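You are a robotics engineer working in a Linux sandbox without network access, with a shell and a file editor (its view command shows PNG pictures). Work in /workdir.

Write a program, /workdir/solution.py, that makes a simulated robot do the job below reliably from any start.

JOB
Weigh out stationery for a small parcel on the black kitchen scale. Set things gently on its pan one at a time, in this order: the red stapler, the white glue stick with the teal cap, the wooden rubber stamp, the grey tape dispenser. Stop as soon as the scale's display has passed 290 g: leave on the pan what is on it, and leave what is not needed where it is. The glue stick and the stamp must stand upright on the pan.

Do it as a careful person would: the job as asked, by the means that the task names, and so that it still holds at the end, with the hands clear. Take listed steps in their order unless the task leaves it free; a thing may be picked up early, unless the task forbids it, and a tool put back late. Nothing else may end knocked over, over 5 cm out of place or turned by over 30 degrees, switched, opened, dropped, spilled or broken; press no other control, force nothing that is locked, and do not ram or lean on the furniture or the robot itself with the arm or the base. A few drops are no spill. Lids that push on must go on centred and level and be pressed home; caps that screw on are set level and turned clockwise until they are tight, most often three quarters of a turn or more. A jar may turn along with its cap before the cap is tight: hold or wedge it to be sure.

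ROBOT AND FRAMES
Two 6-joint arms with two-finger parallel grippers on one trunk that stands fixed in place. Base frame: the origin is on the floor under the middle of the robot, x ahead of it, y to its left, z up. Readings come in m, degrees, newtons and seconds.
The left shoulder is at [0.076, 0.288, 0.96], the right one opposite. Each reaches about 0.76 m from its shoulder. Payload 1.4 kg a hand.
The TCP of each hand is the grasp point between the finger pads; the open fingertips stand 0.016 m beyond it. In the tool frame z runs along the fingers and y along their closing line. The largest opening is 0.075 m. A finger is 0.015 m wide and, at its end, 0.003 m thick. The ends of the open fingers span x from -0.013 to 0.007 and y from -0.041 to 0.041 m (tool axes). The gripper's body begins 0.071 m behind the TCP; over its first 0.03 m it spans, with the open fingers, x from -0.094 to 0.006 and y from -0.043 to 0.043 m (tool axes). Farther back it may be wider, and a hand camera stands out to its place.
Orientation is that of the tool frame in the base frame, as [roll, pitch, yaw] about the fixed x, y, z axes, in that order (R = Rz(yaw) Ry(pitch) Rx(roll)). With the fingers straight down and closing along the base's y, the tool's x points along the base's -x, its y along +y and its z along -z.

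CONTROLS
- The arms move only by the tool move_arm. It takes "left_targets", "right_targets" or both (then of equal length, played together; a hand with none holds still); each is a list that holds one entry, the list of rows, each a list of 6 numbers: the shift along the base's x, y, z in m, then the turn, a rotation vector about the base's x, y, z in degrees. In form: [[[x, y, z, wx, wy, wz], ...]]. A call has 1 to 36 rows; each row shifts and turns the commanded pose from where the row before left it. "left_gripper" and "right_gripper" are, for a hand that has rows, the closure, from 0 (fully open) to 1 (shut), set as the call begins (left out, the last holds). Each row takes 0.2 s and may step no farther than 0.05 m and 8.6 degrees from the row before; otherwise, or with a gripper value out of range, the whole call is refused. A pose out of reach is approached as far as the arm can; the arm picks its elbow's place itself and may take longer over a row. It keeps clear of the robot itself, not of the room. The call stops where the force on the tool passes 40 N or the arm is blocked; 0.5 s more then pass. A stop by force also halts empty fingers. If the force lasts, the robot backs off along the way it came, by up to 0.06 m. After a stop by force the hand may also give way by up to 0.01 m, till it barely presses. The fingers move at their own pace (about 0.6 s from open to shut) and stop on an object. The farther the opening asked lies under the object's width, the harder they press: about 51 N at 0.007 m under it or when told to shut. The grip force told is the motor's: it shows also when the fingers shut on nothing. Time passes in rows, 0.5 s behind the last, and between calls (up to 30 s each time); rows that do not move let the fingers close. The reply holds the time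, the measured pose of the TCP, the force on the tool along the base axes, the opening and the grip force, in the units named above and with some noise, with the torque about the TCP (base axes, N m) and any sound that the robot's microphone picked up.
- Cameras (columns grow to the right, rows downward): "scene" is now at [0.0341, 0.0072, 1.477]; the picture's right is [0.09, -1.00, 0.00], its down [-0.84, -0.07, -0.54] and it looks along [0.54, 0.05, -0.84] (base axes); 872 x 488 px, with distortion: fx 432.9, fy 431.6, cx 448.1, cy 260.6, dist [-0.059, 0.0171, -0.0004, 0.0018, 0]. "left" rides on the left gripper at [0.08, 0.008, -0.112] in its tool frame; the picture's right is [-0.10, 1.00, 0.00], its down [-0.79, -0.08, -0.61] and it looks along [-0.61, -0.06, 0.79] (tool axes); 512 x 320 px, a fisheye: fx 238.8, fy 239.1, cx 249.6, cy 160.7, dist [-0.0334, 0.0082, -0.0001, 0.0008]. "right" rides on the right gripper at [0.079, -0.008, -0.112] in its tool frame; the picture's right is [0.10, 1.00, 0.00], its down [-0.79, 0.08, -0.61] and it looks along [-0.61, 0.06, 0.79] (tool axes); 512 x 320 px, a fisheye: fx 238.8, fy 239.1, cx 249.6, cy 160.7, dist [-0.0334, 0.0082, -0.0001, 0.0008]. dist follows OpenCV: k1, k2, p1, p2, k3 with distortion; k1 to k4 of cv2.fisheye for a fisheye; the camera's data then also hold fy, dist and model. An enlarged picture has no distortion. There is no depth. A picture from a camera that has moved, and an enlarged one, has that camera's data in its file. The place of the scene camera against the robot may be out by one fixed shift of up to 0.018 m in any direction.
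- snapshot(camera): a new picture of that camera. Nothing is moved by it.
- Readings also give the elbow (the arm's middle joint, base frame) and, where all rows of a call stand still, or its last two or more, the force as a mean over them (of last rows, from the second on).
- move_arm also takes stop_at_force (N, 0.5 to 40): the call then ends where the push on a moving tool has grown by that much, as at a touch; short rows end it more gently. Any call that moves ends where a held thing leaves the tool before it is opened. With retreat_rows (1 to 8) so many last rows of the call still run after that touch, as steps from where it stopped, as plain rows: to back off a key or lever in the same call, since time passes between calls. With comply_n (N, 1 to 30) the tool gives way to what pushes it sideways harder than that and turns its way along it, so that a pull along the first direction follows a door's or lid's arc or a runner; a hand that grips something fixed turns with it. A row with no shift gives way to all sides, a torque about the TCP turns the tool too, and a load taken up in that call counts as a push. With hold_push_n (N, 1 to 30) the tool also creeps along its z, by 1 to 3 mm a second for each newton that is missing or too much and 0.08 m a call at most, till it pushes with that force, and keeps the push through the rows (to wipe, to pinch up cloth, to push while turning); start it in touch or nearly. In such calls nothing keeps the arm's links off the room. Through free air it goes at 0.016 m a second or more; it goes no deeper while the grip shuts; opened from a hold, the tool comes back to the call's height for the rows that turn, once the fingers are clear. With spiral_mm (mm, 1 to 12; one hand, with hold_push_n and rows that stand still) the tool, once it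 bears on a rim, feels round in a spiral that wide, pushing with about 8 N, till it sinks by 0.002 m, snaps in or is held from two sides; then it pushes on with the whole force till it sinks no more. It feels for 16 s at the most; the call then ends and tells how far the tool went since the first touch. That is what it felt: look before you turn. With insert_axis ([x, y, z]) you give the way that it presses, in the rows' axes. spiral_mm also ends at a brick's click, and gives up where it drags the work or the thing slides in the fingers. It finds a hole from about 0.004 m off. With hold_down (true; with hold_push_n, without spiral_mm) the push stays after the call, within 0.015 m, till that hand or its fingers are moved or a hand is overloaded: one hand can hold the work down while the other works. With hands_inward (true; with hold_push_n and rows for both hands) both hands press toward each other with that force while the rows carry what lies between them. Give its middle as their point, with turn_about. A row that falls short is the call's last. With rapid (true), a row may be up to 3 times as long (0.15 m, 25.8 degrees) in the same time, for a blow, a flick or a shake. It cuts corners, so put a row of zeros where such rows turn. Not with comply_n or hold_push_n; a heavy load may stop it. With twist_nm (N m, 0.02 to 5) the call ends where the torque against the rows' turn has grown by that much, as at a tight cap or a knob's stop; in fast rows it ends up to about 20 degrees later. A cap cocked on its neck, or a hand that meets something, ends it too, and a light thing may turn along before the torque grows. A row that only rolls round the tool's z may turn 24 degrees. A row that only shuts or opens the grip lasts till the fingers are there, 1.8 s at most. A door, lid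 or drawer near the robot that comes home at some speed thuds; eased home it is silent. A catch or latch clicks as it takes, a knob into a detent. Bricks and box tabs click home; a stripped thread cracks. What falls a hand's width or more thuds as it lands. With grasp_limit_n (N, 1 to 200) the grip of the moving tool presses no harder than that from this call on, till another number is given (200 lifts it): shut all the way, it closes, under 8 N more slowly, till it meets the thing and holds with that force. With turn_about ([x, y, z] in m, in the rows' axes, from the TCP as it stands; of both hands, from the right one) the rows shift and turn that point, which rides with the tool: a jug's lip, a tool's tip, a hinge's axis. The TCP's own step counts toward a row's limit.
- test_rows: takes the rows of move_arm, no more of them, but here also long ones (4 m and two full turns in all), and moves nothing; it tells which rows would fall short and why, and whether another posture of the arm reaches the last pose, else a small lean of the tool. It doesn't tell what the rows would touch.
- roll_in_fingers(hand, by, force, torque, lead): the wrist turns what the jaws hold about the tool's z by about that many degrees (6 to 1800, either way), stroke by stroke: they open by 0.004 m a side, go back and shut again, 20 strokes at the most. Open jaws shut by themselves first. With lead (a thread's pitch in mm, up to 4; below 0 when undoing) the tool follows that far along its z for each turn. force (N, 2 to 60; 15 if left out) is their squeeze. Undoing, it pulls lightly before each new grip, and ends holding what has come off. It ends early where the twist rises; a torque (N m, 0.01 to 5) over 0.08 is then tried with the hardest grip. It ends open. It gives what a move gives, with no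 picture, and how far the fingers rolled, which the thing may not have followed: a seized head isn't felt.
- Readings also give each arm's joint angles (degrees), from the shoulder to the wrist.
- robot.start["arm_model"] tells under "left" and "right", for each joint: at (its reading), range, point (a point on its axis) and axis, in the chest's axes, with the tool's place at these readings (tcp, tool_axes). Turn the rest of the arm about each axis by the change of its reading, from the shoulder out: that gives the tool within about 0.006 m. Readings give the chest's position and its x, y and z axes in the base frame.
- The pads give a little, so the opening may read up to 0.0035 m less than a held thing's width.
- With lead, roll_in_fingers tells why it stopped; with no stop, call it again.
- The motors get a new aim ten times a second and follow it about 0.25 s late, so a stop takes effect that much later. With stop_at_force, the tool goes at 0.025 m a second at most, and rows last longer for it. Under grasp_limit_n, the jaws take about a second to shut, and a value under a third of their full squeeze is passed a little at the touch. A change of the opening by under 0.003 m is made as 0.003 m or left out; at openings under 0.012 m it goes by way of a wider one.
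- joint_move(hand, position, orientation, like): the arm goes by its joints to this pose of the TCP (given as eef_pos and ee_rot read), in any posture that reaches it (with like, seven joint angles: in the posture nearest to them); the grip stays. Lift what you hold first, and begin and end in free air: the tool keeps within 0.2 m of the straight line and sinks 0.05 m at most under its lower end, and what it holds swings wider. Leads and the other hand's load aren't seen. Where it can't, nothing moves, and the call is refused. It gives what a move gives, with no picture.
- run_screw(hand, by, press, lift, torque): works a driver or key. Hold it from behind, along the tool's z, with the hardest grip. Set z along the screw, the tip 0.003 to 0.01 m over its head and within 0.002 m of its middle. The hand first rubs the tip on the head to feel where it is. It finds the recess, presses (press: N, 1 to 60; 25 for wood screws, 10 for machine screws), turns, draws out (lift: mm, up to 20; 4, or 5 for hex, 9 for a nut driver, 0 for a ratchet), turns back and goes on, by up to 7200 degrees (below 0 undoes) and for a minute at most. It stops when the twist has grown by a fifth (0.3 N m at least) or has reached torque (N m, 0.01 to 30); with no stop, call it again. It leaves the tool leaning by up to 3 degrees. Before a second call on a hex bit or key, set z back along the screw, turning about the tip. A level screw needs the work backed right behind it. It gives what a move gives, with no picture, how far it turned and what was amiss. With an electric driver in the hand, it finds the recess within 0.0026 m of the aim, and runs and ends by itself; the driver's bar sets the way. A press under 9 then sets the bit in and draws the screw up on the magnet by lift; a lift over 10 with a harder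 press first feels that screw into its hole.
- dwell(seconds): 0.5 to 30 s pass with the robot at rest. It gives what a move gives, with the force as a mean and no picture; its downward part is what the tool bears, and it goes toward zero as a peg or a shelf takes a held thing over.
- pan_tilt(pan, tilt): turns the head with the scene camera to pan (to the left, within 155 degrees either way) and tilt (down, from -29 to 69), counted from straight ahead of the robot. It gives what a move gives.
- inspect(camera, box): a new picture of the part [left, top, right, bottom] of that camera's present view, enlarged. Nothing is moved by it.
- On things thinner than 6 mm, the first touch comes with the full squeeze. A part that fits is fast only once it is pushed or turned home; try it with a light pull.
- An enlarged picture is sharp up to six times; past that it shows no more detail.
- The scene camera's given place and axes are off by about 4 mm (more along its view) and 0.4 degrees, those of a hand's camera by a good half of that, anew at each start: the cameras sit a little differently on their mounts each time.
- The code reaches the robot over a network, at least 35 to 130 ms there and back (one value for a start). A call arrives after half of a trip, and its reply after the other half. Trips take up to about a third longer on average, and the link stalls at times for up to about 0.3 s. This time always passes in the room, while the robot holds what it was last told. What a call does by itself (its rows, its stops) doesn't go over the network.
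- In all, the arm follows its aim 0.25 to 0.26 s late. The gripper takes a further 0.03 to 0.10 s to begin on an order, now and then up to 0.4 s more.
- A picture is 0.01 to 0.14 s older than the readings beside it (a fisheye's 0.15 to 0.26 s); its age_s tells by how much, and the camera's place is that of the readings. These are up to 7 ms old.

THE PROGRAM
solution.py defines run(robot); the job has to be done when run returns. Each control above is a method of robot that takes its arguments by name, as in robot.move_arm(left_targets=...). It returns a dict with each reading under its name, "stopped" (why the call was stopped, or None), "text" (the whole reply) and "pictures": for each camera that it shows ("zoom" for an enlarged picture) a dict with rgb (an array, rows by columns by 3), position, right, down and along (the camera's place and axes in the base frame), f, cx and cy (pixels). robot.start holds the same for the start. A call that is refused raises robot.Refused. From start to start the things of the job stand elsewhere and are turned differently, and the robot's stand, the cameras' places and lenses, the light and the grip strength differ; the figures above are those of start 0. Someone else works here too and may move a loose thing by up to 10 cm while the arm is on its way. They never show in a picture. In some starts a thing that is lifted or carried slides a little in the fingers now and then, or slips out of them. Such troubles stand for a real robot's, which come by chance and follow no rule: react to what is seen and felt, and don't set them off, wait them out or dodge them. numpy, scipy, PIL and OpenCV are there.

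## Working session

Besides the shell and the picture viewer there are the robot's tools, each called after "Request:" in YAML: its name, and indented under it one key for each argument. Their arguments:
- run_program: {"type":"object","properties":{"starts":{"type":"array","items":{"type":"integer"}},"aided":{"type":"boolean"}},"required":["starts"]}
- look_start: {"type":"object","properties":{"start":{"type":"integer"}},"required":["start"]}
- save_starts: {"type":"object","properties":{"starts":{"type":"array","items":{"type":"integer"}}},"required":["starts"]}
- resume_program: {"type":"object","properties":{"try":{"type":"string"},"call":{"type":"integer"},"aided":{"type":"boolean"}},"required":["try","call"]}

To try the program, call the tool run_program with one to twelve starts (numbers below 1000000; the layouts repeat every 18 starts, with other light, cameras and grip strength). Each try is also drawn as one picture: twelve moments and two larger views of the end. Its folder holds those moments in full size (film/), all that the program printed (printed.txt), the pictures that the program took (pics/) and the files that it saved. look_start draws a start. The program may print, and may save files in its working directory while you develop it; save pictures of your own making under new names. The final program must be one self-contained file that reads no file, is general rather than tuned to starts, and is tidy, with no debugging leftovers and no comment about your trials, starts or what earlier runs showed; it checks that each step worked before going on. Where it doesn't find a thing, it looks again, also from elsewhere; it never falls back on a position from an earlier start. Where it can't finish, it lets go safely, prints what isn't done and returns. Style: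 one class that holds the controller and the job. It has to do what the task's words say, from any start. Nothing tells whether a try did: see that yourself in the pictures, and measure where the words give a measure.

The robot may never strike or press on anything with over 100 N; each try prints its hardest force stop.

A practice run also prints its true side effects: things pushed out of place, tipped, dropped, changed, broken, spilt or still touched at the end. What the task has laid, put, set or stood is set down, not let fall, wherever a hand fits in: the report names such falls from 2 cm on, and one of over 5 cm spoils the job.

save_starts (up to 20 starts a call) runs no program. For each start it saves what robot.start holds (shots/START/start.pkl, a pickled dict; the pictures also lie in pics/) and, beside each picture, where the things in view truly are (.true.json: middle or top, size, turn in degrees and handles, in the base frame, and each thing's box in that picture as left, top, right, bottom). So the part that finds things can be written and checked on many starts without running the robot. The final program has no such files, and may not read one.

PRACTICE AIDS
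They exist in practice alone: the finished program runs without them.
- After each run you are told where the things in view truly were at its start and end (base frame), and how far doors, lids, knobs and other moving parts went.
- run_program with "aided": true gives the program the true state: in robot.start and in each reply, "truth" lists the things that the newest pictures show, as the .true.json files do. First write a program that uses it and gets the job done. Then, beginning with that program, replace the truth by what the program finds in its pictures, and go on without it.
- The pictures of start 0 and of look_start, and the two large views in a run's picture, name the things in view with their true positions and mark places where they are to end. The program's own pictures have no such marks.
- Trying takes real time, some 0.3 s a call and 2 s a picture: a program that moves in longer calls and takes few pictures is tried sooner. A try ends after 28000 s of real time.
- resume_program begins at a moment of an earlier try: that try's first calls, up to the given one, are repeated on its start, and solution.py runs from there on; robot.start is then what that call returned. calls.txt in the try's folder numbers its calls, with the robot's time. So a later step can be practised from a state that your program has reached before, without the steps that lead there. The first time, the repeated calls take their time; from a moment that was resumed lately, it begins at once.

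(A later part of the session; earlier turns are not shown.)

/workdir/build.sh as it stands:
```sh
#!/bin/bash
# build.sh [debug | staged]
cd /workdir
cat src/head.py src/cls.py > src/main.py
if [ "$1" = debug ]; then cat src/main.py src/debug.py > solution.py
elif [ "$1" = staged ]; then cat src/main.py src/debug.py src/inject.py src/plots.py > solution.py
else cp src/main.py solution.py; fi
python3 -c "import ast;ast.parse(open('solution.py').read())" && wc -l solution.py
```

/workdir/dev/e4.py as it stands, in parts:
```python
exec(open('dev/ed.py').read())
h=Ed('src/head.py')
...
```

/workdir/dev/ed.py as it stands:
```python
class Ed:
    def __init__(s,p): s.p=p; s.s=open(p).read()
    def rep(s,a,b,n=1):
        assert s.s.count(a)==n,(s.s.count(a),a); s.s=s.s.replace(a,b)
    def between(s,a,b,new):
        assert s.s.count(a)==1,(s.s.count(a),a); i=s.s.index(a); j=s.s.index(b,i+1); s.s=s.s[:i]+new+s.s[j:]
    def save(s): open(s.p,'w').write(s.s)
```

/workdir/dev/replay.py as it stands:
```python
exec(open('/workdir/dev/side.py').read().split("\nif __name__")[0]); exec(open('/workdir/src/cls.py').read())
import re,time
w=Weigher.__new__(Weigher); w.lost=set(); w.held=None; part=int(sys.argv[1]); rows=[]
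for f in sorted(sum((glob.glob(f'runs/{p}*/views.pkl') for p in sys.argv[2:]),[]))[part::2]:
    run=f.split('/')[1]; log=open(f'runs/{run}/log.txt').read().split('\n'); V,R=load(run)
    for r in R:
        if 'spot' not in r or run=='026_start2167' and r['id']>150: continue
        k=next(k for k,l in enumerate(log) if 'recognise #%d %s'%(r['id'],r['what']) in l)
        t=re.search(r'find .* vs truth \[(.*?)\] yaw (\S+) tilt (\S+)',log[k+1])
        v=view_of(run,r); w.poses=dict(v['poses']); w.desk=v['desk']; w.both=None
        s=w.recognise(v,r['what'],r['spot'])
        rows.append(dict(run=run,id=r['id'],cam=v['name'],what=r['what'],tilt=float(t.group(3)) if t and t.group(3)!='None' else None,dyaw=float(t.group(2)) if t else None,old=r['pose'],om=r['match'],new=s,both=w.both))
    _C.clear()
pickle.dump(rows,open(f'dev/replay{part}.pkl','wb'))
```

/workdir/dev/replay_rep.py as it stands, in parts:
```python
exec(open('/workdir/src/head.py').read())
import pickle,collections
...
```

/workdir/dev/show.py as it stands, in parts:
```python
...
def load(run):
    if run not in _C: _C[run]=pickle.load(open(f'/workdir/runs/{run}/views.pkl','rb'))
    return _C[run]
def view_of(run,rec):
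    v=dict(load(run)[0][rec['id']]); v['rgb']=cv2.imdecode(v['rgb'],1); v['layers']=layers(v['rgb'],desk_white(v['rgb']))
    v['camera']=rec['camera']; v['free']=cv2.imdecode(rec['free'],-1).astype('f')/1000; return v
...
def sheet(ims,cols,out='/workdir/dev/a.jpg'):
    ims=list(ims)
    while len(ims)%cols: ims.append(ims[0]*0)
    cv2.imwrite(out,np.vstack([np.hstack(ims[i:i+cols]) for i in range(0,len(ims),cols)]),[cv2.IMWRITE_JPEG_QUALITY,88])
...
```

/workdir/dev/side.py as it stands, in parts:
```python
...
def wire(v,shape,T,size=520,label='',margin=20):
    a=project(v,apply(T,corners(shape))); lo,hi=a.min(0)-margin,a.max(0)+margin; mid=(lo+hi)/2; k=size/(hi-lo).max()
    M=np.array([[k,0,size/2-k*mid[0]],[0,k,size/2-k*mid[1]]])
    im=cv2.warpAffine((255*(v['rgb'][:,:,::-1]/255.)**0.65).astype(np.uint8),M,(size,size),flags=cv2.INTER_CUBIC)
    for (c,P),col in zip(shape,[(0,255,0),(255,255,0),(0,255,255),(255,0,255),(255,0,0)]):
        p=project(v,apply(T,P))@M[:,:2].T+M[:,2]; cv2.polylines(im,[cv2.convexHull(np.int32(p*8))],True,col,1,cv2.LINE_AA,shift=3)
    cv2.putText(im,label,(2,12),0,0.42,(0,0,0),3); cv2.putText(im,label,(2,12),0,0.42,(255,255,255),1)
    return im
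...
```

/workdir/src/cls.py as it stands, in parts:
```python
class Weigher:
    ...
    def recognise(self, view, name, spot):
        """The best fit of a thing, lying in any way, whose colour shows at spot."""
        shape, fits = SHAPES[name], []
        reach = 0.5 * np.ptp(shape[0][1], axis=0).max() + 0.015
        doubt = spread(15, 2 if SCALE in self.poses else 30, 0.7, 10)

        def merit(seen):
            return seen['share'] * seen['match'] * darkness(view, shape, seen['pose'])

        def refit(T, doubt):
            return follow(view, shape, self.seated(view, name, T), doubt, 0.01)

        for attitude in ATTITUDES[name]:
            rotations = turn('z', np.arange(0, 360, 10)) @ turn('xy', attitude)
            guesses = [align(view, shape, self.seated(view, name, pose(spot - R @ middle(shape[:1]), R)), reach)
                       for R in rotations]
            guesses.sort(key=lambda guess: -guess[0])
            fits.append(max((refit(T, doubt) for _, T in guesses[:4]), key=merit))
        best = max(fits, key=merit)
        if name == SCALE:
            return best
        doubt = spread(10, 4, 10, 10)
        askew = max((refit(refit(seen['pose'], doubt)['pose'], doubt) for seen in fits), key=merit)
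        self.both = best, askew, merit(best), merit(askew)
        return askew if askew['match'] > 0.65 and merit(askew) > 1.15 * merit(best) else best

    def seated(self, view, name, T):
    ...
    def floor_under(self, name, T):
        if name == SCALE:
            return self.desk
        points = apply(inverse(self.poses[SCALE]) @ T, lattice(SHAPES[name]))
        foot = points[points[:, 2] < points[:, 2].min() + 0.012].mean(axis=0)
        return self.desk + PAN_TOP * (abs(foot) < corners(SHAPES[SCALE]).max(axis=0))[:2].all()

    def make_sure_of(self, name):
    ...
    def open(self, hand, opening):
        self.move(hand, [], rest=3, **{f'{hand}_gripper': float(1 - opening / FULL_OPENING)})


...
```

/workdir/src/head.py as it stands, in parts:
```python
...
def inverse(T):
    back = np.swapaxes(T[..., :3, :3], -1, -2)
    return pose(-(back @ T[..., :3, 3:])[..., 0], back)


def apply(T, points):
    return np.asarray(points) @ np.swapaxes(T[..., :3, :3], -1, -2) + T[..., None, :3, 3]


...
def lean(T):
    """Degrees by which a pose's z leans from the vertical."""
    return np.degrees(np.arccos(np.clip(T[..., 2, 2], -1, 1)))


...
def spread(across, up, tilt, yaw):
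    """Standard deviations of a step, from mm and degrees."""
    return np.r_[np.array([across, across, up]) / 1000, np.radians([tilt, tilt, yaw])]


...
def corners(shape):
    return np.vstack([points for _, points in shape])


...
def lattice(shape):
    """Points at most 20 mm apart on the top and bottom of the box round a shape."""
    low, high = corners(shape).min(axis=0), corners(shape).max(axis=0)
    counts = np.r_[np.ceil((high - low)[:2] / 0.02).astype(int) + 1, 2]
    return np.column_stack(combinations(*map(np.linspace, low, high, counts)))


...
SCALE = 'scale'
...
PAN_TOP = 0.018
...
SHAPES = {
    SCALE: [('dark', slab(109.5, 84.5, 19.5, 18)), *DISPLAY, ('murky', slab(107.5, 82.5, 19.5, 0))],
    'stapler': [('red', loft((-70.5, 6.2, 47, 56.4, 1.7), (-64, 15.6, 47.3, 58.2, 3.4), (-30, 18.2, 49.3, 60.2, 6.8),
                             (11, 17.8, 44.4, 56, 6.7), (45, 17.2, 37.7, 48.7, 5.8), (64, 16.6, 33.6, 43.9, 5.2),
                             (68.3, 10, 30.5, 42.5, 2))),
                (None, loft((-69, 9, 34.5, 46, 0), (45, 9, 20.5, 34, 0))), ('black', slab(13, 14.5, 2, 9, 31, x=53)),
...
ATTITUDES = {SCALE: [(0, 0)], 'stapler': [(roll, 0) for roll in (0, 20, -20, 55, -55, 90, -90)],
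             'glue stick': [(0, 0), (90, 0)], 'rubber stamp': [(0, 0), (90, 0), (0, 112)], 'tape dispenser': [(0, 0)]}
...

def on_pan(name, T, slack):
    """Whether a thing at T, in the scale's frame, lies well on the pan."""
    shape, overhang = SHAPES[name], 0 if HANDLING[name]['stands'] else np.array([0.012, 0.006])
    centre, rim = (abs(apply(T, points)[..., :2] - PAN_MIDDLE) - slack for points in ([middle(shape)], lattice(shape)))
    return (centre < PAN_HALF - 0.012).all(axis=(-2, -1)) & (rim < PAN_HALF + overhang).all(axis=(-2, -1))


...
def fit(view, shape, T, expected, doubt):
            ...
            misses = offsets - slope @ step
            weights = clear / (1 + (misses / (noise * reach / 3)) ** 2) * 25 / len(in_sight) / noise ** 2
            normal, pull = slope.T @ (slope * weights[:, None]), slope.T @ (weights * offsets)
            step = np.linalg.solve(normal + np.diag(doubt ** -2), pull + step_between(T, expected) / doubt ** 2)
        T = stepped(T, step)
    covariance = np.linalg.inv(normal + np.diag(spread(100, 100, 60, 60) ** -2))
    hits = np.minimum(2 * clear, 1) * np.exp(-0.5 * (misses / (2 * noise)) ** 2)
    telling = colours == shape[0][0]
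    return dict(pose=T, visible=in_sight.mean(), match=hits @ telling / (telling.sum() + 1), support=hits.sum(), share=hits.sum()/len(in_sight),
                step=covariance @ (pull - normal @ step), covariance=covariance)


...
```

```bash
cd /workdir && cat > /tmp/e1.py <<'EOF'
exec(open('dev/ed.py').read())
e=Ed('src/cls.py')
e.rep("""        best = max(fits, key=merit)
        if name == SCALE:
            return best
        doubt = spread(10, 4, 10, 10)
        askew = max((refit(refit(seen['pose'], doubt)['pose'], doubt) for seen in fits), key=merit)
        self.both = best, askew, merit(best), merit(askew)
        return askew if askew['match'] > 0.65 and merit(askew) > 1.15 * merit(best) else best
""","""        flat = max((seen for seen, (roll, _) in zip(fits, ATTITUDES[name]) if roll % 90 == 0), key=merit)
        if name == SCALE:
            return flat
        doubt = spread(10, 4, 10, 10)
        askew = max((refit(refit(seen['pose'], doubt)['pose'], doubt) for seen in fits), key=merit)
        over = over_scale(apply(inverse(self.poses[SCALE]) @ askew['pose'], lattice(shape)))
        margin = 1.15 if over.any() and not over.all() else 1.7     # mostly it is the scale's edge that props a thing
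        self.both = flat, askew, merit(flat), merit(askew), margin
        return askew if askew['match'] > 0.65 and merit(askew) > margin * merit(flat) else flat
""")
e.rep("""        return self.desk + PAN_TOP * (abs(foot) < corners(SHAPES[SCALE]).max(axis=0))[:2].all()
""","""        return self.desk + PAN_TOP * over_scale(foot)
""")
e.save()
e=Ed('src/head.py')
e.rep("""def on_pan(name, T, slack):""","""def over_scale(points):
    \"\"\"Whether points, in the scale's frame, are within its rim.\"\"\"
    return (abs(points) < corners(SHAPES[SCALE]).max(axis=0))[..., :2].all(axis=-1)


def on_pan(name, T, slack):""")
e.rep("""    return dict(pose=T, visible=in_sight.mean(), match=hits @ telling / (telling.sum() + 1), support=hits.sum(), share=hits.sum()/len(in_sight),
                step=covariance @ (pull - normal @ step), covariance=covariance)""","""    return dict(pose=T, visible=in_sight.mean(), match=hits @ telling / (telling.sum() + 1), support=hits.sum(),
                share=hits.sum() / len(in_sight), step=covariance @ (pull - normal @ step), covariance=covariance)""")
e.save()
EOF
python3 /tmp/e1.py && (python3 dev/replay.py 0 '01[1-9]' 02 > /tmp/r0.txt 2>&1 & python3 dev/replay.py 1 '01[1-9]' 02 > /tmp/r1.txt 2>&1; wait); cat /tmp/r0.txt /tmp/r1.txt; python3 dev/replay_rep.py
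```

```text
014_start2163 67 scene stapler truth 91.0 -1.0 old m0.68 l83 new m0.92 v1.00 l90 dy1 shift 4 
014_start2163 123 scene stapler truth 91.0 1.0 old m0.72 l101 new m0.79 v1.00 l91 dy-0 shift 6 
015_start2163 418 scene stapler truth 91.0 -1.0 old m0.76 l84 new m0.95 v1.00 l90 dy1 shift 3 
015_start2207 72 scene stapler truth 91.0 -0.0 old m0.73 l86 new m0.92 v1.00 l90 dy0 shift 2 
016_start2163 67 scene stapler truth 22.0 173.0 old m0.75 l28 new m0.85 v1.00 l25 dy-174 shift 20 ASKEW 2.08
017_start2182 94 scene stapler truth None None old m0.66 l71 new m0.79 v0.50 l90 dy-3 shift 7 
018_start2179 109 scene stapler truth 61.0 1.0 old m0.72 l73 new m0.76 v1.00 l90 dy-2 shift 9 
018_start2208 63 scene stapler truth 91.0 0.0 old m0.75 l95 new m0.91 v1.00 l90 dy-1 shift 3 
021_start2182 77 right stapler truth 91.0 -1.0 old m0.73 l82 new m0.75 v1.00 l90 dy0 shift 4 
021_start2208 62 scene stapler truth 91.0 1.0 old m0.73 l97 new m0.91 v1.00 l90 dy-1 shift 5 
022_start2202 62 scene stapler truth 17.0 1.0 old m0.89 l17 new m0.90 v1.00 l20 dy-1 shift 16 ASKEW 1.27
022_start2208 61 scene stapler truth 91.0 0.0 old m0.74 l97 new m0.88 v1.00 l90 dy-1 shift 5 
015_start2182 111 left stapler truth 91.0 2.0 old m0.89 l108 new m0.73 v0.73 l80 dy-4 shift 31 ASKEW 1.81
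015_start2182 122 left stapler truth 91.0 1.0 old m0.89 l107 new m0.91 v0.71 l103 dy-1 shift 9 ASKEW 2.46
015_start2182 132 left stapler truth 91.0 2.0 old m0.84 l108 new m0.74 v0.74 l80 dy-4 shift 32 ASKEW 1.92
015_start2182 161 left stapler truth 91.0 2.0 old m0.89 l109 new m0.49 v0.82 l90 dy-1 shift 18 
015_start2182 172 left stapler truth 91.0 1.0 old m0.90 l108 new m0.92 v0.68 l96 dy-1 shift 29 ASKEW 1.90
015_start2182 183 left stapler truth 91.0 167.0 old m0.84 l105 new m0.92 v0.74 l99 dy-167 shift 17 ASKEW 2.65
015_start2182 193 left stapler truth 91.0 1.0 old m0.86 l108 new m0.92 v0.76 l98 dy-1 shift 22 ASKEW 2.42
015_start2182 203 left stapler truth 91.0 1.0 old m0.90 l107 new m0.92 v0.73 l105 dy-1 shift 8 ASKEW 1.86
015_start2182 213 left stapler truth 91.0 1.0 old m0.88 l109 new m0.89 v0.75 l98 dy-0 shift 25 ASKEW 2.53
015_start2182 223 left stapler truth 91.0 1.0 old m0.88 l108 new m0.90 v0.74 l104 dy-1 shift 8 ASKEW 2.92
015_start2182 233 left stapler truth 91.0 1.0 old m0.89 l108 new m0.93 v0.73 l104 dy-1 shift 10 ASKEW 2.55
015_start2182 243 left stapler truth 91.0 1.0 old m0.90 l108 new m0.92 v0.74 l103 dy-1 shift 9 ASKEW 1.79
015_start2182 253 left stapler truth 91.0 167.0 old m0.85 l106 new m0.91 v0.72 l102 dy-167 shift 16 ASKEW 3.05
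016_start2228 72 scene stapler truth 17.0 1.0 old m0.86 l15 new m0.89 v1.00 l19 dy-1 shift 17 ASKEW 2.57
018_start2163 70 scene stapler truth 20.0 174.0 old m0.76 l26 new m0.86 v1.00 l24 dy-174 shift 19 ASKEW 2.16
018_start2182 66 scene stapler truth 91.0 0.0 old m0.67 l85 new m0.92 v1.00 l90 dy0 shift 3 
018_start2182 105 scene stapler truth 91.0 -2.0 old m0.78 l75 new m0.93 v1.00 l90 dy2 shift 7 
018_start2191 64 scene stapler truth 91.0 -1.0 old m0.77 l85 new m0.91 v1.00 l90 dy1 shift 1 
018_start2191 74 right stapler truth 91.0 -1.0 old m0.72 l96 new m0.85 v1.00 l90 dy1 shift 6 
018_start2191 131 scene stapler truth 91.0 -166.0 old m0.73 l85 new m0.92 v1.00 l90 dy167 shift 4 
021_start2191 97 scene stapler truth 91.0 -1.0 old m0.78 l83 new m0.91 v1.00 l90 dy2 shift 1 
022_start2184 63 scene stapler truth 16.0 1.0 old m0.89 l15 new m0.91 v1.00 l17 dy-1 shift 13 ASKEW 1.53
022_start2193 61 scene stapler truth 20.0 174.0 old m0.76 l23 new m0.92 v1.00 l97 dy-164 shift 14 ASKEW 1.87
022_start2207 63 scene stapler truth 91.0 -1.0 old m0.74 l84 new m0.92 v1.00 l90 dy0 shift 3 
025_start340042 5 scene stapler truth 43.0 0.0 old m0.89 l45 new m0.94 v1.00 l46 dy0 shift 5 ASKEW 3.32
025_start340042 62 scene stapler truth 58.0 0.0 old m0.80 l56 new m0.87 v1.00 l59 dy0 shift 3 ASKEW 3.66
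026_start2167 70 scene stapler truth 57.0 -0.0 old m0.84 l56 new m0.91 v1.00 l60 dy0 shift 3 ASKEW 3.95
026_start2167 123 scene stapler truth 91.0 2.0 old m0.71 l55 new m0.94 v1.00 l90 dy-2 shift 16 
scale 75 [0.94 0.94 0.   0.  ] [0. 0. 0. 0. 0. 0. 0. 0.]
stapler 264 [0.84 0.9  0.08 1.13] [2.55 2.57 2.65 2.92 3.05 3.32 3.66 3.95]
glue stick 129 [0.91 0.91 0.   1.02] [1.05 1.05 1.05 1.05 1.06 1.06 1.45 1.58]
rubber stamp 127 [0.88 0.88 0.   1.01] [1.05 1.05 1.05 1.05 1.05 1.06 1.2  1.39]
tape dispenser 125 [0.67 0.67 0.   1.03] [1.17 1.19 1.19 1.21 1.21 1.21 1.24 1.44]
```

```bash
cd /workdir && cat dev/show.py; cat dev/side.py | head -40; python3 - <<'EOF'
exec(open('/workdir/src/head.py').read())
import pickle
R=sum((pickle.load(open(f'dev/replay{k}.pkl','rb')) for k in (0,1)),[])
for r in R:
    if r['run']=='022_start2193' and r['id']==61 or r['run']=='018_start2163' and r['id']==70:
        f,a,mf,ma,mg=r['both']; print(r['run'],lean(f['pose']),f['match'],f['share'],mf,'|',lean(a['pose']),a['match'],a['share'],ma,mg)
EOF
```

```text
import pickle,sys,glob
exec(open('/workdir/src/head.py').read())
np.set_printoptions(precision=1,suppress=True,linewidth=200)
_C={}
def load(run):
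    if run not in _C: _C[run]=pickle.load(open(f'/workdir/runs/{run}/views.pkl','rb'))
    return _C[run]
def view_of(run,rec):
    v=dict(load(run)[0][rec['id']]); v['rgb']=cv2.imdecode(v['rgb'],1); v['layers']=layers(v['rgb'],desk_white(v['rgb']))
    v['camera']=rec['camera']; v['free']=cv2.imdecode(rec['free'],-1).astype('f')/1000; return v
def overlay(view,shape,T,size=320,margin=30,label='',flip=False,raw=False):
    P,n,c,ok=outline(view,shape,T); uv=project(view,P); d,cl=edges(view,uv,n,c,3)
    a=project(view,apply(T,corners(shape))); lo,hi=a.min(0)-margin,a.max(0)+margin; mid=(lo+hi)/2; k=size/(hi-lo).max()
    if flip: k=-k
    M=np.array([[k,0,size/2-k*mid[0]],[0,k,size/2-k*mid[1]]]); im=cv2.warpAffine(view['rgb'][:,:,::-1].copy(),M,(size,size),flags=cv2.INTER_CUBIC)
    for p,o,dd,w in zip(uv@M[:,:2].T+M[:,2],ok,d,cl):
        col=(255,0,0) if not o else (0,255,0) if (w>0.4 and abs(dd)<1.2) else (0,255,255) if w>0.4 else (255,0,255)
        if not raw: cv2.circle(im,(int(p[0]*8),int(p[1]*8)),8,col,-1,cv2.LINE_AA,shift=3)
    cv2.putText(im,label,(2,12),0,0.42,(0,0,0),3); cv2.putText(im,label,(2,12),0,0.42,(255,255,255),1)
    return im
def sheet(ims,cols,out='/workdir/dev/a.jpg'):
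    ims=list(ims)
    while len(ims)%cols: ims.append(ims[0]*0)
    cv2.imwrite(out,np.vstack([np.hstack(ims[i:i+cols]) for i in range(0,len(ims),cols)]),[cv2.IMWRITE_JPEG_QUALITY,88])
if __name__=='__main__':
    ims=[]
    for a in sys.argv[1:]:
        run,what,ids=a.split(':')
        for i in map(int,ids.split(',')):
            rec=[r for r in load(run)[1] if r['id']==i and what in r['what']][0]; v=view_of(run,rec)
            ims.append(overlay(v,rec['shape'],rec['pose'],size=400,label='%s #%d %.2f'%(run,i,rec['match']),flip=v['name']!='scene'))
    sheet(ims,4)
exec(open('/workdir/dev/show.py').read().split("\nif __name__")[0])
def wire(v,shape,T,size=520,label='',margin=20):
    a=project(v,apply(T,corners(shape))); lo,hi=a.min(0)-margin,a.max(0)+margin; mid=(lo+hi)/2; k=size/(hi-lo).max()
    M=np.array([[k,0,size/2-k*mid[0]],[0,k,size/2-k*mid[1]]])
    im=cv2.warpAffine((255*(v['rgb'][:,:,::-1]/255.)**0.65).astype(np.uint8),M,(size,size),flags=cv2.INTER_CUBIC)
    for (c,P),col in zip(shape,[(0,255,0),(255,255,0),(0,255,255),(255,0,255),(255,0,0)]):
        p=project(v,apply(T,P))@M[:,:2].T+M[:,2]; cv2.polylines(im,[cv2.convexHull(np.int32(p*8))],True,col,1,cv2.LINE_AA,shift=3)
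    cv2.putText(im,label,(2,12),0,0.42,(0,0,0),3); cv2.putText(im,label,(2,12),0,0.42,(255,255,255),1)
    return im
if __name__=='__main__':
    L=[]
    for f in sorted(glob.glob('runs/02[1256]*/views.pkl')):
        run=f.split('/')[1]
        for r in load(run)[1]:
            if r['what']=='stapler' and lean(r['pose'])>80 and r['match']>0.6:
                eye=apply(inverse(r['pose']),[r['camera'][:3,3]])[0]
                L.append((run,r['id'],load(run)[0][r['id']]['name'],round(r['match'],2),np.round(eye*1000).tolist()))
        _C.clear()
    for l in L: print(l)
018_start2163 89.96696591228488 0.6724671912306691 0.6805692055828458 0.2740568248222594 | 23.50769102565966 0.8619611418661894 0.8677075494786307 0.5917367641268465 1.15
022_start2193 89.95622720863018 0.698800648527645 0.7073226076560309 0.3170816344566968 | 96.9476215046155 0.9170956666188084 0.92900599995152 0.5923206899477701 1.15
```

```bash
cd /workdir && cat > /tmp/v.py <<'EOF'
exec(open('/workdir/dev/side.py').read().split("\nif __name__")[0])
R=sum((pickle.load(open(f'dev/replay{k}.pkl','rb')) for k in (0,1)),[])
ims=[]
for run,i in [('022_start2193',61),('018_start2163',70),('018_start2179',109)]:
    r=[r for r in R if r['run']==run and r['id']==i][0]
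    rec=[x for x in load(run)[1] if x['id']==i and 'spot' in x and x['what']=='stapler'][0]; v=view_of(run,rec)
    ims+= [wire(v,SHAPES['stapler'],r['new']['pose'],size=440,label=f'{run} new')]
sheet(ims,3)
EOF
python3 /tmp/v.py
```

```text
(no output)
```

View /workdir/dev/a.jpg

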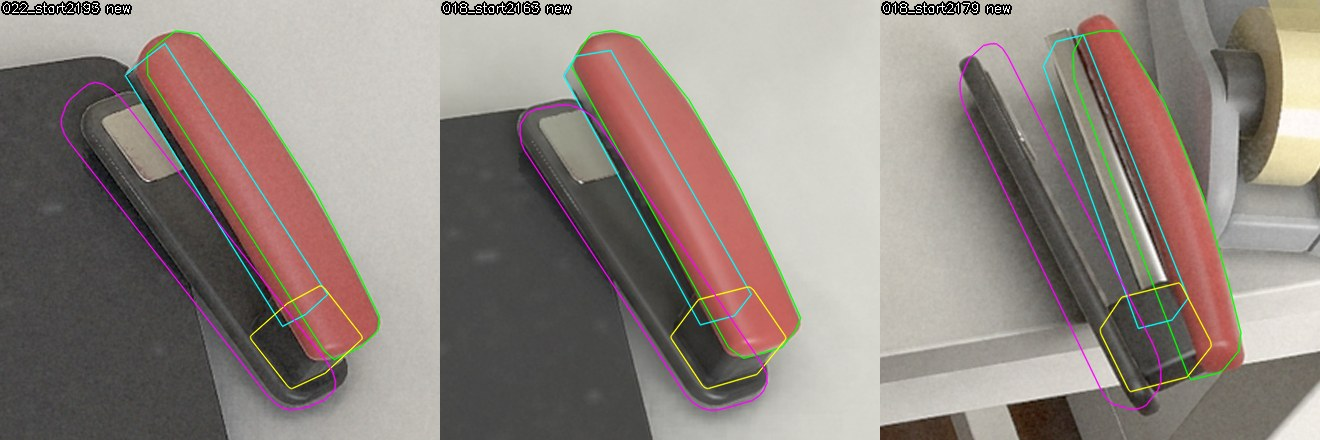

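```bash
cd /workdir && cat > /tmp/e1.py <<'EOF'
exec(open('dev/ed.py').read())
e=Ed('src/cls.py')
e.rep("""        self.both = flat, askew, merit(flat), merit(askew), margin
""","")
e.save()
EOF
python3 /tmp/e1.py && ./build.sh staged && awk 'length>120{print FILENAME": "FNR}' src/head.py src/cls.py; (timeout 500 python3 dev/plantest.py | tail -8 & timeout 500 python3 dev/plantest2.py propped 30 | tail -4; wait)
```

```text
1531 solution.py
10 r h  82 t 20 s0.0>h   0 t 20 s0.0 ( 18,-40,   0) z37 0.1s | l h -56 t 40 s0.0>h -50 t 40 s0.0 ( 58, 30, 130) z37 0.3s | l h  72 t 30 s0.0>h -10 t 30 s0.0 (-12, 40, -10) z37 0.2s [6, 6]
11 r h  52 t 20 s0.0>h  -0 t 20 s0.0 ( 18,-40, 180) z37 0.0s | r h  39 t 35 s0.0>h  35 t 35 s0.0 ( 58, 30, 140) z37 0.5s | l h -89 t 30 s0.0>h -10 t 30 s0.0 (-12, 40, 170) z37 0.2s [6, 6]
12 r h -25 t 20 s0.0>h  -0 t 20 s0.0 ( 18,-40, 180) z37 0.1s | l h -82 t 35 s0.0>h -65 t 35 s0.0 ( 58, 30,-170) z37 0.3s | l h -43 t 25 s0.0>h -20 t 25 s0.0 (-12, 40, 160) z37 0.2s [6, 6]
13 r h -12 t 25 s0.0>h  -0 t 25 s0.0 ( 18,-40,   0) z37 0.1s | l h -33 t 45 s0.0>h -35 t 45 s0.0 ( 58, 30,  70) z37 0.4s | l h -82 t 30 s0.0>h -30 t 30 s0.0 (-12, 40,   0) z37 0.2s [6, 6]
14 r h  63 t 30 s0.0>h  10 t 30 s0.0 ( 18,-40,-170) z37 0.1s | l h -54 t 40 s0.0>h -60 t 40 s0.0 ( 58, 30,-150) z37 0.3s | l h   9 t 25 s0.0>h -10 t 25 s0.0 (-12, 40, 170) z37 0.2s [6, 6]
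15 r h  70 t 20 s0.0>h  -0 t 20 s0.0 ( 18,-40, 180) z37 0.1s | l h -39 t 40 s0.0>h -35 t 40 s0.0 ( 58, 30,-140) z37 0.3s | l h -74 t 25 s0.0>h -30 t 25 s0.0 (-12, 40,   0) z37 0.2s [6, 6]
16 r h -11 t 40 s0.0>h  -0 t 40 s0.3 ( 18,-50, 180) z38 0.1s | l h -49 t 60 s0.0>h -30 t 60 s0.4 ( 48, 30,  90) z37 0.8s | l h   1 t 40 s0.0>h -10 t 40 s1.4 (-12, 50, 170) z37 0.3s [6, 6]
17 r h -18 t 20 s0.0>h   0 t 20 s0.0 ( 18,-40,   0) z37 0.1s | r h  49 t 30 s0.0>h  45 t 30 s0.0 ( 58, 30,  90) z37 0.3s | r h  37 t 25 s0.0>h -30 t 25 s0.0 (-12, 40,   0) z37 0.3s [6, 6]
propped ok 1.0 legs [ 0  0 30]
```

Request:
run_program:
  starts: [2167]
  aided: true

```text
start 2167: the program ran to its end; ended at 235 s after 181 calls; force stops 0; side effects: none; picture: runs/027_start2167/film.png
truly, at the start (base frame, m): stapler middle [0.38, -0.329, 0.756], turned 0.0 degrees; kitchen scale pan top [0.478, -0.159, 0.758], turned -90.0 degrees; glue stick middle [0.311, -0.058, 0.788], turned -161.0 degrees; rubber stamp middle [0.382, 0.172, 0.779], turned 112.0 degrees; tape dispenser middle [0.433, -0.463, 0.776], turned 41.0 degrees; kitchen scale tare button middle [0.374, -0.214, 0.759], slid to -0.0 (shut 0.0, open 0.002); stapler arm middle [0.381, -0.329, 0.781], turned to -0.0 degrees (shut 0.0, open 9.0); kitchen scale middle [0.46, -0.159, 0.749], turned -90.0 degrees; green highlighter cap middle [0.711, -0.395, 0.847], turned -163.0 degrees
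truly, at the end (base frame, m): stapler middle [0.477, -0.21, 0.774], turned -1.0 degrees; kitchen scale pan top [0.478, -0.159, 0.758], turned -90.0 degrees; glue stick middle [0.311, -0.058, 0.788], turned -161.0 degrees; rubber stamp middle [0.382, 0.172, 0.779], turned 112.0 degrees; tape dispenser middle [0.433, -0.463, 0.776], turned 41.0 degrees; kitchen scale tare button middle [0.374, -0.214, 0.759], slid to -0.0 (shut 0.0, open 0.002); stapler arm middle [0.478, -0.21, 0.799], turned to -0.0 degrees (shut 0.0, open 9.0); kitchen scale middle [0.46, -0.159, 0.749], turned -90.0 degrees; brown paper bag middle [0.33, -0.775, 0.885]
truly, parts that move: kitchen scale tare button slides from 0 (shut) to 2 (open) mm: -0 at the start, -0 to -0 on the way, -0 at the end; stapler arm turns from 0 (shut) to 9 (open) degrees: -0 at the start, -0 to 9 on the way, -0 at the end; button of the front black pen slides from 0 (shut) to 6 (open) mm: -0 at the start, -0 to -0 on the way, -0 at the end; button of the side black pen slides from 0 (shut) to 6 (open) mm: -0 at the start, -0 to -0 on the way, -0 at the end; button of the rear black pen slides from 0 (shut) to 6 (open) mm: -0 at the start, -0 to -0 on the way, -0 at the end
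staged [['prop', 'stapler', 0.028, 47, 0], ['stop', 'glue stick']]
The display reads 0 g.
Starting over: staged slip.
The display reads 230 g.
```

```bash
cd /workdir && grep -v "fit #\|sight\|display\|test_rows\|   move" runs/027_start2167/log.txt | sed -n 12,90p | cut -c1-170
```

```text
   7.1   find tape dispenser vs truth [2.9 0.4] yaw 1 tilt 0
   7.1 MAKE_SURE_OF scale
  43.9 SURVEY
  73.1 SURVEY
  73.1 MOUNTS [array([-0.4, -1.3, -0.6]), array([0.9, 0.6, 1.5])] [array([ 0.4,  0.2,  0.8,  1.7,  0.5, -1.9]), array([ 0.3, -0.6,  0.7,  0.5, -1.2,  2.8])]
  73.1 TAKE stapler
  73.1 MAKE_SURE_OF stapler
  73.1 PLAN stapler right (0.373 -0.335 0.741 yaw 0 lean 0.2) heading 0 tilt 20 0.1s
  76.7 CLOSE_IN right stapler
  78.3   spot (0.371 -0.334 0.743 yaw -0 lean 0.3) vs truth [1.6 0.2] yaw -0 tilt 0
  82.5   spot (0.371 -0.335 0.743 yaw -0 lean 0.5) vs truth [ 1.7 -0.5] yaw -0 tilt 0
  85.2   spot (0.371 -0.335 0.742 yaw -0 lean 0.5) vs truth [ 1.9 -0.2] yaw -0 tilt 0
  87.7 DELIVER
  91.5   carry (0.366 -0.334 0.745 yaw -0 lean 0.2) vs truth [2.8 0. ] yaw -0 tilt 0 -> scale (0.018 -0.040 0.018 yaw -0 lean 0.0) 16 top 38
  91.5 STAGED ['prop', 'stapler', 0.028, 47, 0]
 111.0 !! deliver staged slip
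 116.8 SURVEY
 116.8    recognise #73 stapler at [ 395. -250.  766.] m0.90 v1.00 s136 (0.432 -0.291 0.757 yaw -1 lean 62.5)
 116.8   find stapler vs truth [5.5 9.2] yaw -0 tilt 60
 116.8 MAKE_SURE_OF scale
 116.8 MAKE_SURE_OF stapler
 116.8 TAKE stapler
 116.8 MAKE_SURE_OF stapler
 116.8 PLAN stapler right (0.432 -0.291 0.757 yaw -1 lean 62.5) heading -1 tilt 17 1.4s
 123.5 CLOSE_IN right stapler
 125.2   spot (0.430 -0.287 0.757 yaw -2 lean 62.4) vs truth [ 3.6 12.7] yaw -1 tilt 60
 128.7   spot (0.430 -0.288 0.758 yaw -2 lean 62.4) vs truth [ 3.7 12.2] yaw -1 tilt 60
 130.3   spot (0.430 -0.288 0.759 yaw -2 lean 62.4) vs truth [ 3.9 12.6] yaw -1 tilt 60
 133.6 DELIVER
 138.2   carry (0.430 -0.289 0.775 yaw -3 lean 62.4) vs truth [1.4 7.3] yaw 2 tilt 60 -> scale (0.051 0.265 0.007 yaw -0 lean 25.0) 35 top 40
 142.0   carry (0.446 -0.190 0.793 yaw -3 lean 53.1) vs truth [1.  6.3] yaw 2 tilt 51 -> scale (0.051 0.265 0.007 yaw -0 lean 25.0) 27 top 40
 145.5   carry (0.466 -0.089 0.788 yaw -2 lean 43.8) vs truth [0.5 7. ] yaw 2 tilt 42 -> scale (0.051 0.265 0.007 yaw -0 lean 25.0) 19 top 40
 149.9   carry (0.485 0.007 0.770 yaw -1 lean 34.2) vs truth [0.7 7.1] yaw -0 tilt 36 -> scale (0.051 0.265 0.007 yaw -0 lean 25.0) 10 top 20
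 153.3    recognise #103 scale at [ 445. -190.  751.] m0.70 v0.65 s109 (0.450 -0.165 0.742 yaw -0 lean 0.1)
 153.3    recognise #104 scale at [ 545. -310.  751.] m0.38 v0.34 s9 (0.458 -0.334 0.742 yaw -67 lean 0.1)
 153.3    recognise #105 scale at [590.   5. 751.] m0.59 v0.51 s16 (0.541 0.021 0.742 yaw -24 lean 0.0)
 153.3    recognise #106 scale at [585. 480. 751.] m0.07 v1.00 s31 (0.674 0.565 0.742 yaw 178 lean 0.2)
 153.3   find scale 
 153.3   carry (0.497 0.099 0.766 yaw -0 lean 25.1) vs truth [0.3 6.7] yaw -0 tilt 28 -> scale (0.050 0.265 0.006 yaw 0 lean 25.0) 3 top 19
 153.3 LOWER right
 162.5 RELEASE right
 176.4 SURVEY
 176.4    recognise #121 stapler at [470. 100. 767.] m0.95 v1.00 s143 (0.499 0.095 0.742 yaw -1 lean 0.6)
 176.4   find stapler vs truth [ 2.  -0.4] yaw 0 tilt 0
 176.4 MAKE_SURE_OF scale
 176.4 MAKE_SURE_OF stapler
 176.4 TAKE stapler
 176.4 MAKE_SURE_OF stapler
 176.4 PLAN stapler right (0.499 0.095 0.742 yaw -1 lean 0.6) heading -1 tilt 44 0.4s
 186.2 CLOSE_IN right stapler
 187.9   spot (0.501 0.097 0.747 yaw -1 lean 0.2) vs truth [3. 2.] yaw 0 tilt 0
 190.0   spot (0.500 0.098 0.746 yaw -1 lean 0.7) vs truth [3.1 3.1] yaw 0 tilt 0
 191.6   spot (0.502 0.098 0.747 yaw 0 lean 0.6) vs truth [4.3 3.1] yaw 1 tilt 0
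 194.1 DELIVER
 198.8   carry (0.503 0.100 0.766 yaw 0 lean 1.2) vs truth [4.8 2.9] yaw 0 tilt 1 -> scale (0.018 -0.050 0.018 yaw 0 lean 0.0) 29 top 38
 203.4   carry (0.528 -0.005 0.761 yaw 0 lean 0.8) vs truth [6.9 0.2] yaw 0 tilt 2 -> scale (0.018 -0.050 0.018 yaw 0 lean 0.0) 21 top 38
 207.1   carry (0.499 -0.100 0.781 yaw 0 lean 1.0) vs truth [ 4.9 -0.5] yaw 0 tilt 2 -> scale (0.018 -0.050 0.018 yaw 0 lean 0.0) 12 top 38
 210.9    recognise #151 tape dispenser at [ 450. -480.  769.] m0.42 v0.56 s49 (0.425 -0.468 0.742 yaw 42 lean 0.1)
 210.9    recognise #152 tape dispenser at [ 715. -260.  769.] m0.00 v1.00 s0 (0.741 -0.218 0.742 yaw 0 lean 0.0)
 210.9   find tape dispenser LOST
 210.9   carry (0.466 -0.208 0.782 yaw 0 lean 0.6) vs truth [3.7 0.3] yaw 0 tilt 2 -> scale (0.018 -0.050 0.018 yaw 0 lean 0.0) 3 top 38
 213.8    recognise #156 tape dispenser at [ 450. -480.  769.] m0.51 v0.57 s59 (0.425 -0.468 0.742 yaw 42 lean 0.0)
 213.8    recognise #157 tape dispenser at [ 715. -260.  769.] m0.00 v1.00 s0 (0.640 -0.222 0.742 yaw -29 lean 0.0)
 213.8   find tape dispenser LOST
 213.8   carry (0.468 -0.214 0.781 yaw 0 lean 0.6) vs truth [3.1 0.2] yaw 1 tilt 1 -> scale (0.018 -0.050 0.018 yaw 0 lean 0.0) 3 top 38
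 213.8 LOWER right
 222.8 RELEASE right
 231.1 SURVEY
 231.1    recognise #177 stapler at [ 450. -225.  767.] m0.95 v1.00 s143 (0.469 -0.216 0.760 yaw -1 lean 0.4)
 231.1   find stapler vs truth [2.3 0.1] yaw 0 tilt 0
 231.1    recognise #178 tape dispenser at [ 465. -470.  769.] m0.75 v1.00 s152 (0.425 -0.468 0.743 yaw 42 lean 0.1)
 231.1   find tape dispenser vs truth [2.8 0.7] yaw 1 tilt 0
 231.1 MAKE_SURE_OF scale
 231.1 MAKE_SURE_OF stapler
 231.1 STAGED ['stop', 'glue stick']
 231.1 END cpu 24
```

View /workdir/runs/027_start2167/film.png

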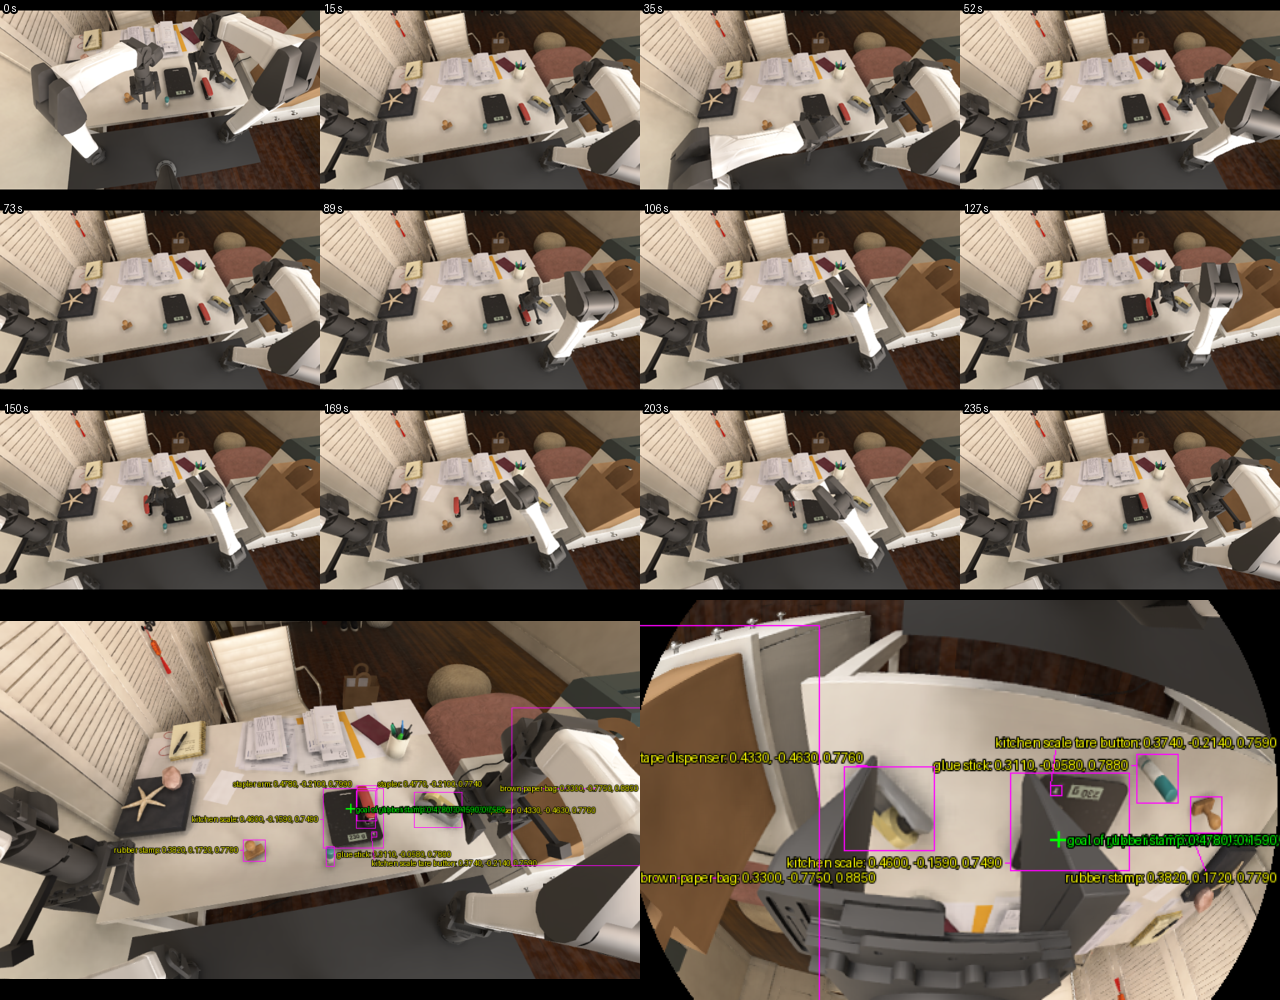

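```bash
cd /workdir && cat > src/plots.py <<'EOF'
PLOTS = [
 [['drop', 'stapler', 0.011], ['stop', 'glue stick']],
 [['drop', 'stapler', 0.002], ['stop', 'glue stick']],
 [['drop', 'stapler', -0.012], ['drop', 'glue stick', 0.0], ['drop', 'rubber stamp', 0.0]],
 [['drop', 'stapler', 0.018], ['stop', 'glue stick']],
]
EOF
./build.sh staged; python3 -c "
for s in [2161,2165,2170,2174,2178,2181,2189,2194,2197,2206,2215,2226]: print(s, s//18%4, s%18)"
```

```text
1532 solution.py
2161 0 1
2165 0 5
2170 0 10
2174 0 14
2178 1 0
2181 1 3
2189 1 11
2194 1 16
2197 2 1
2206 2 10
2215 3 1
2226 3 12
```

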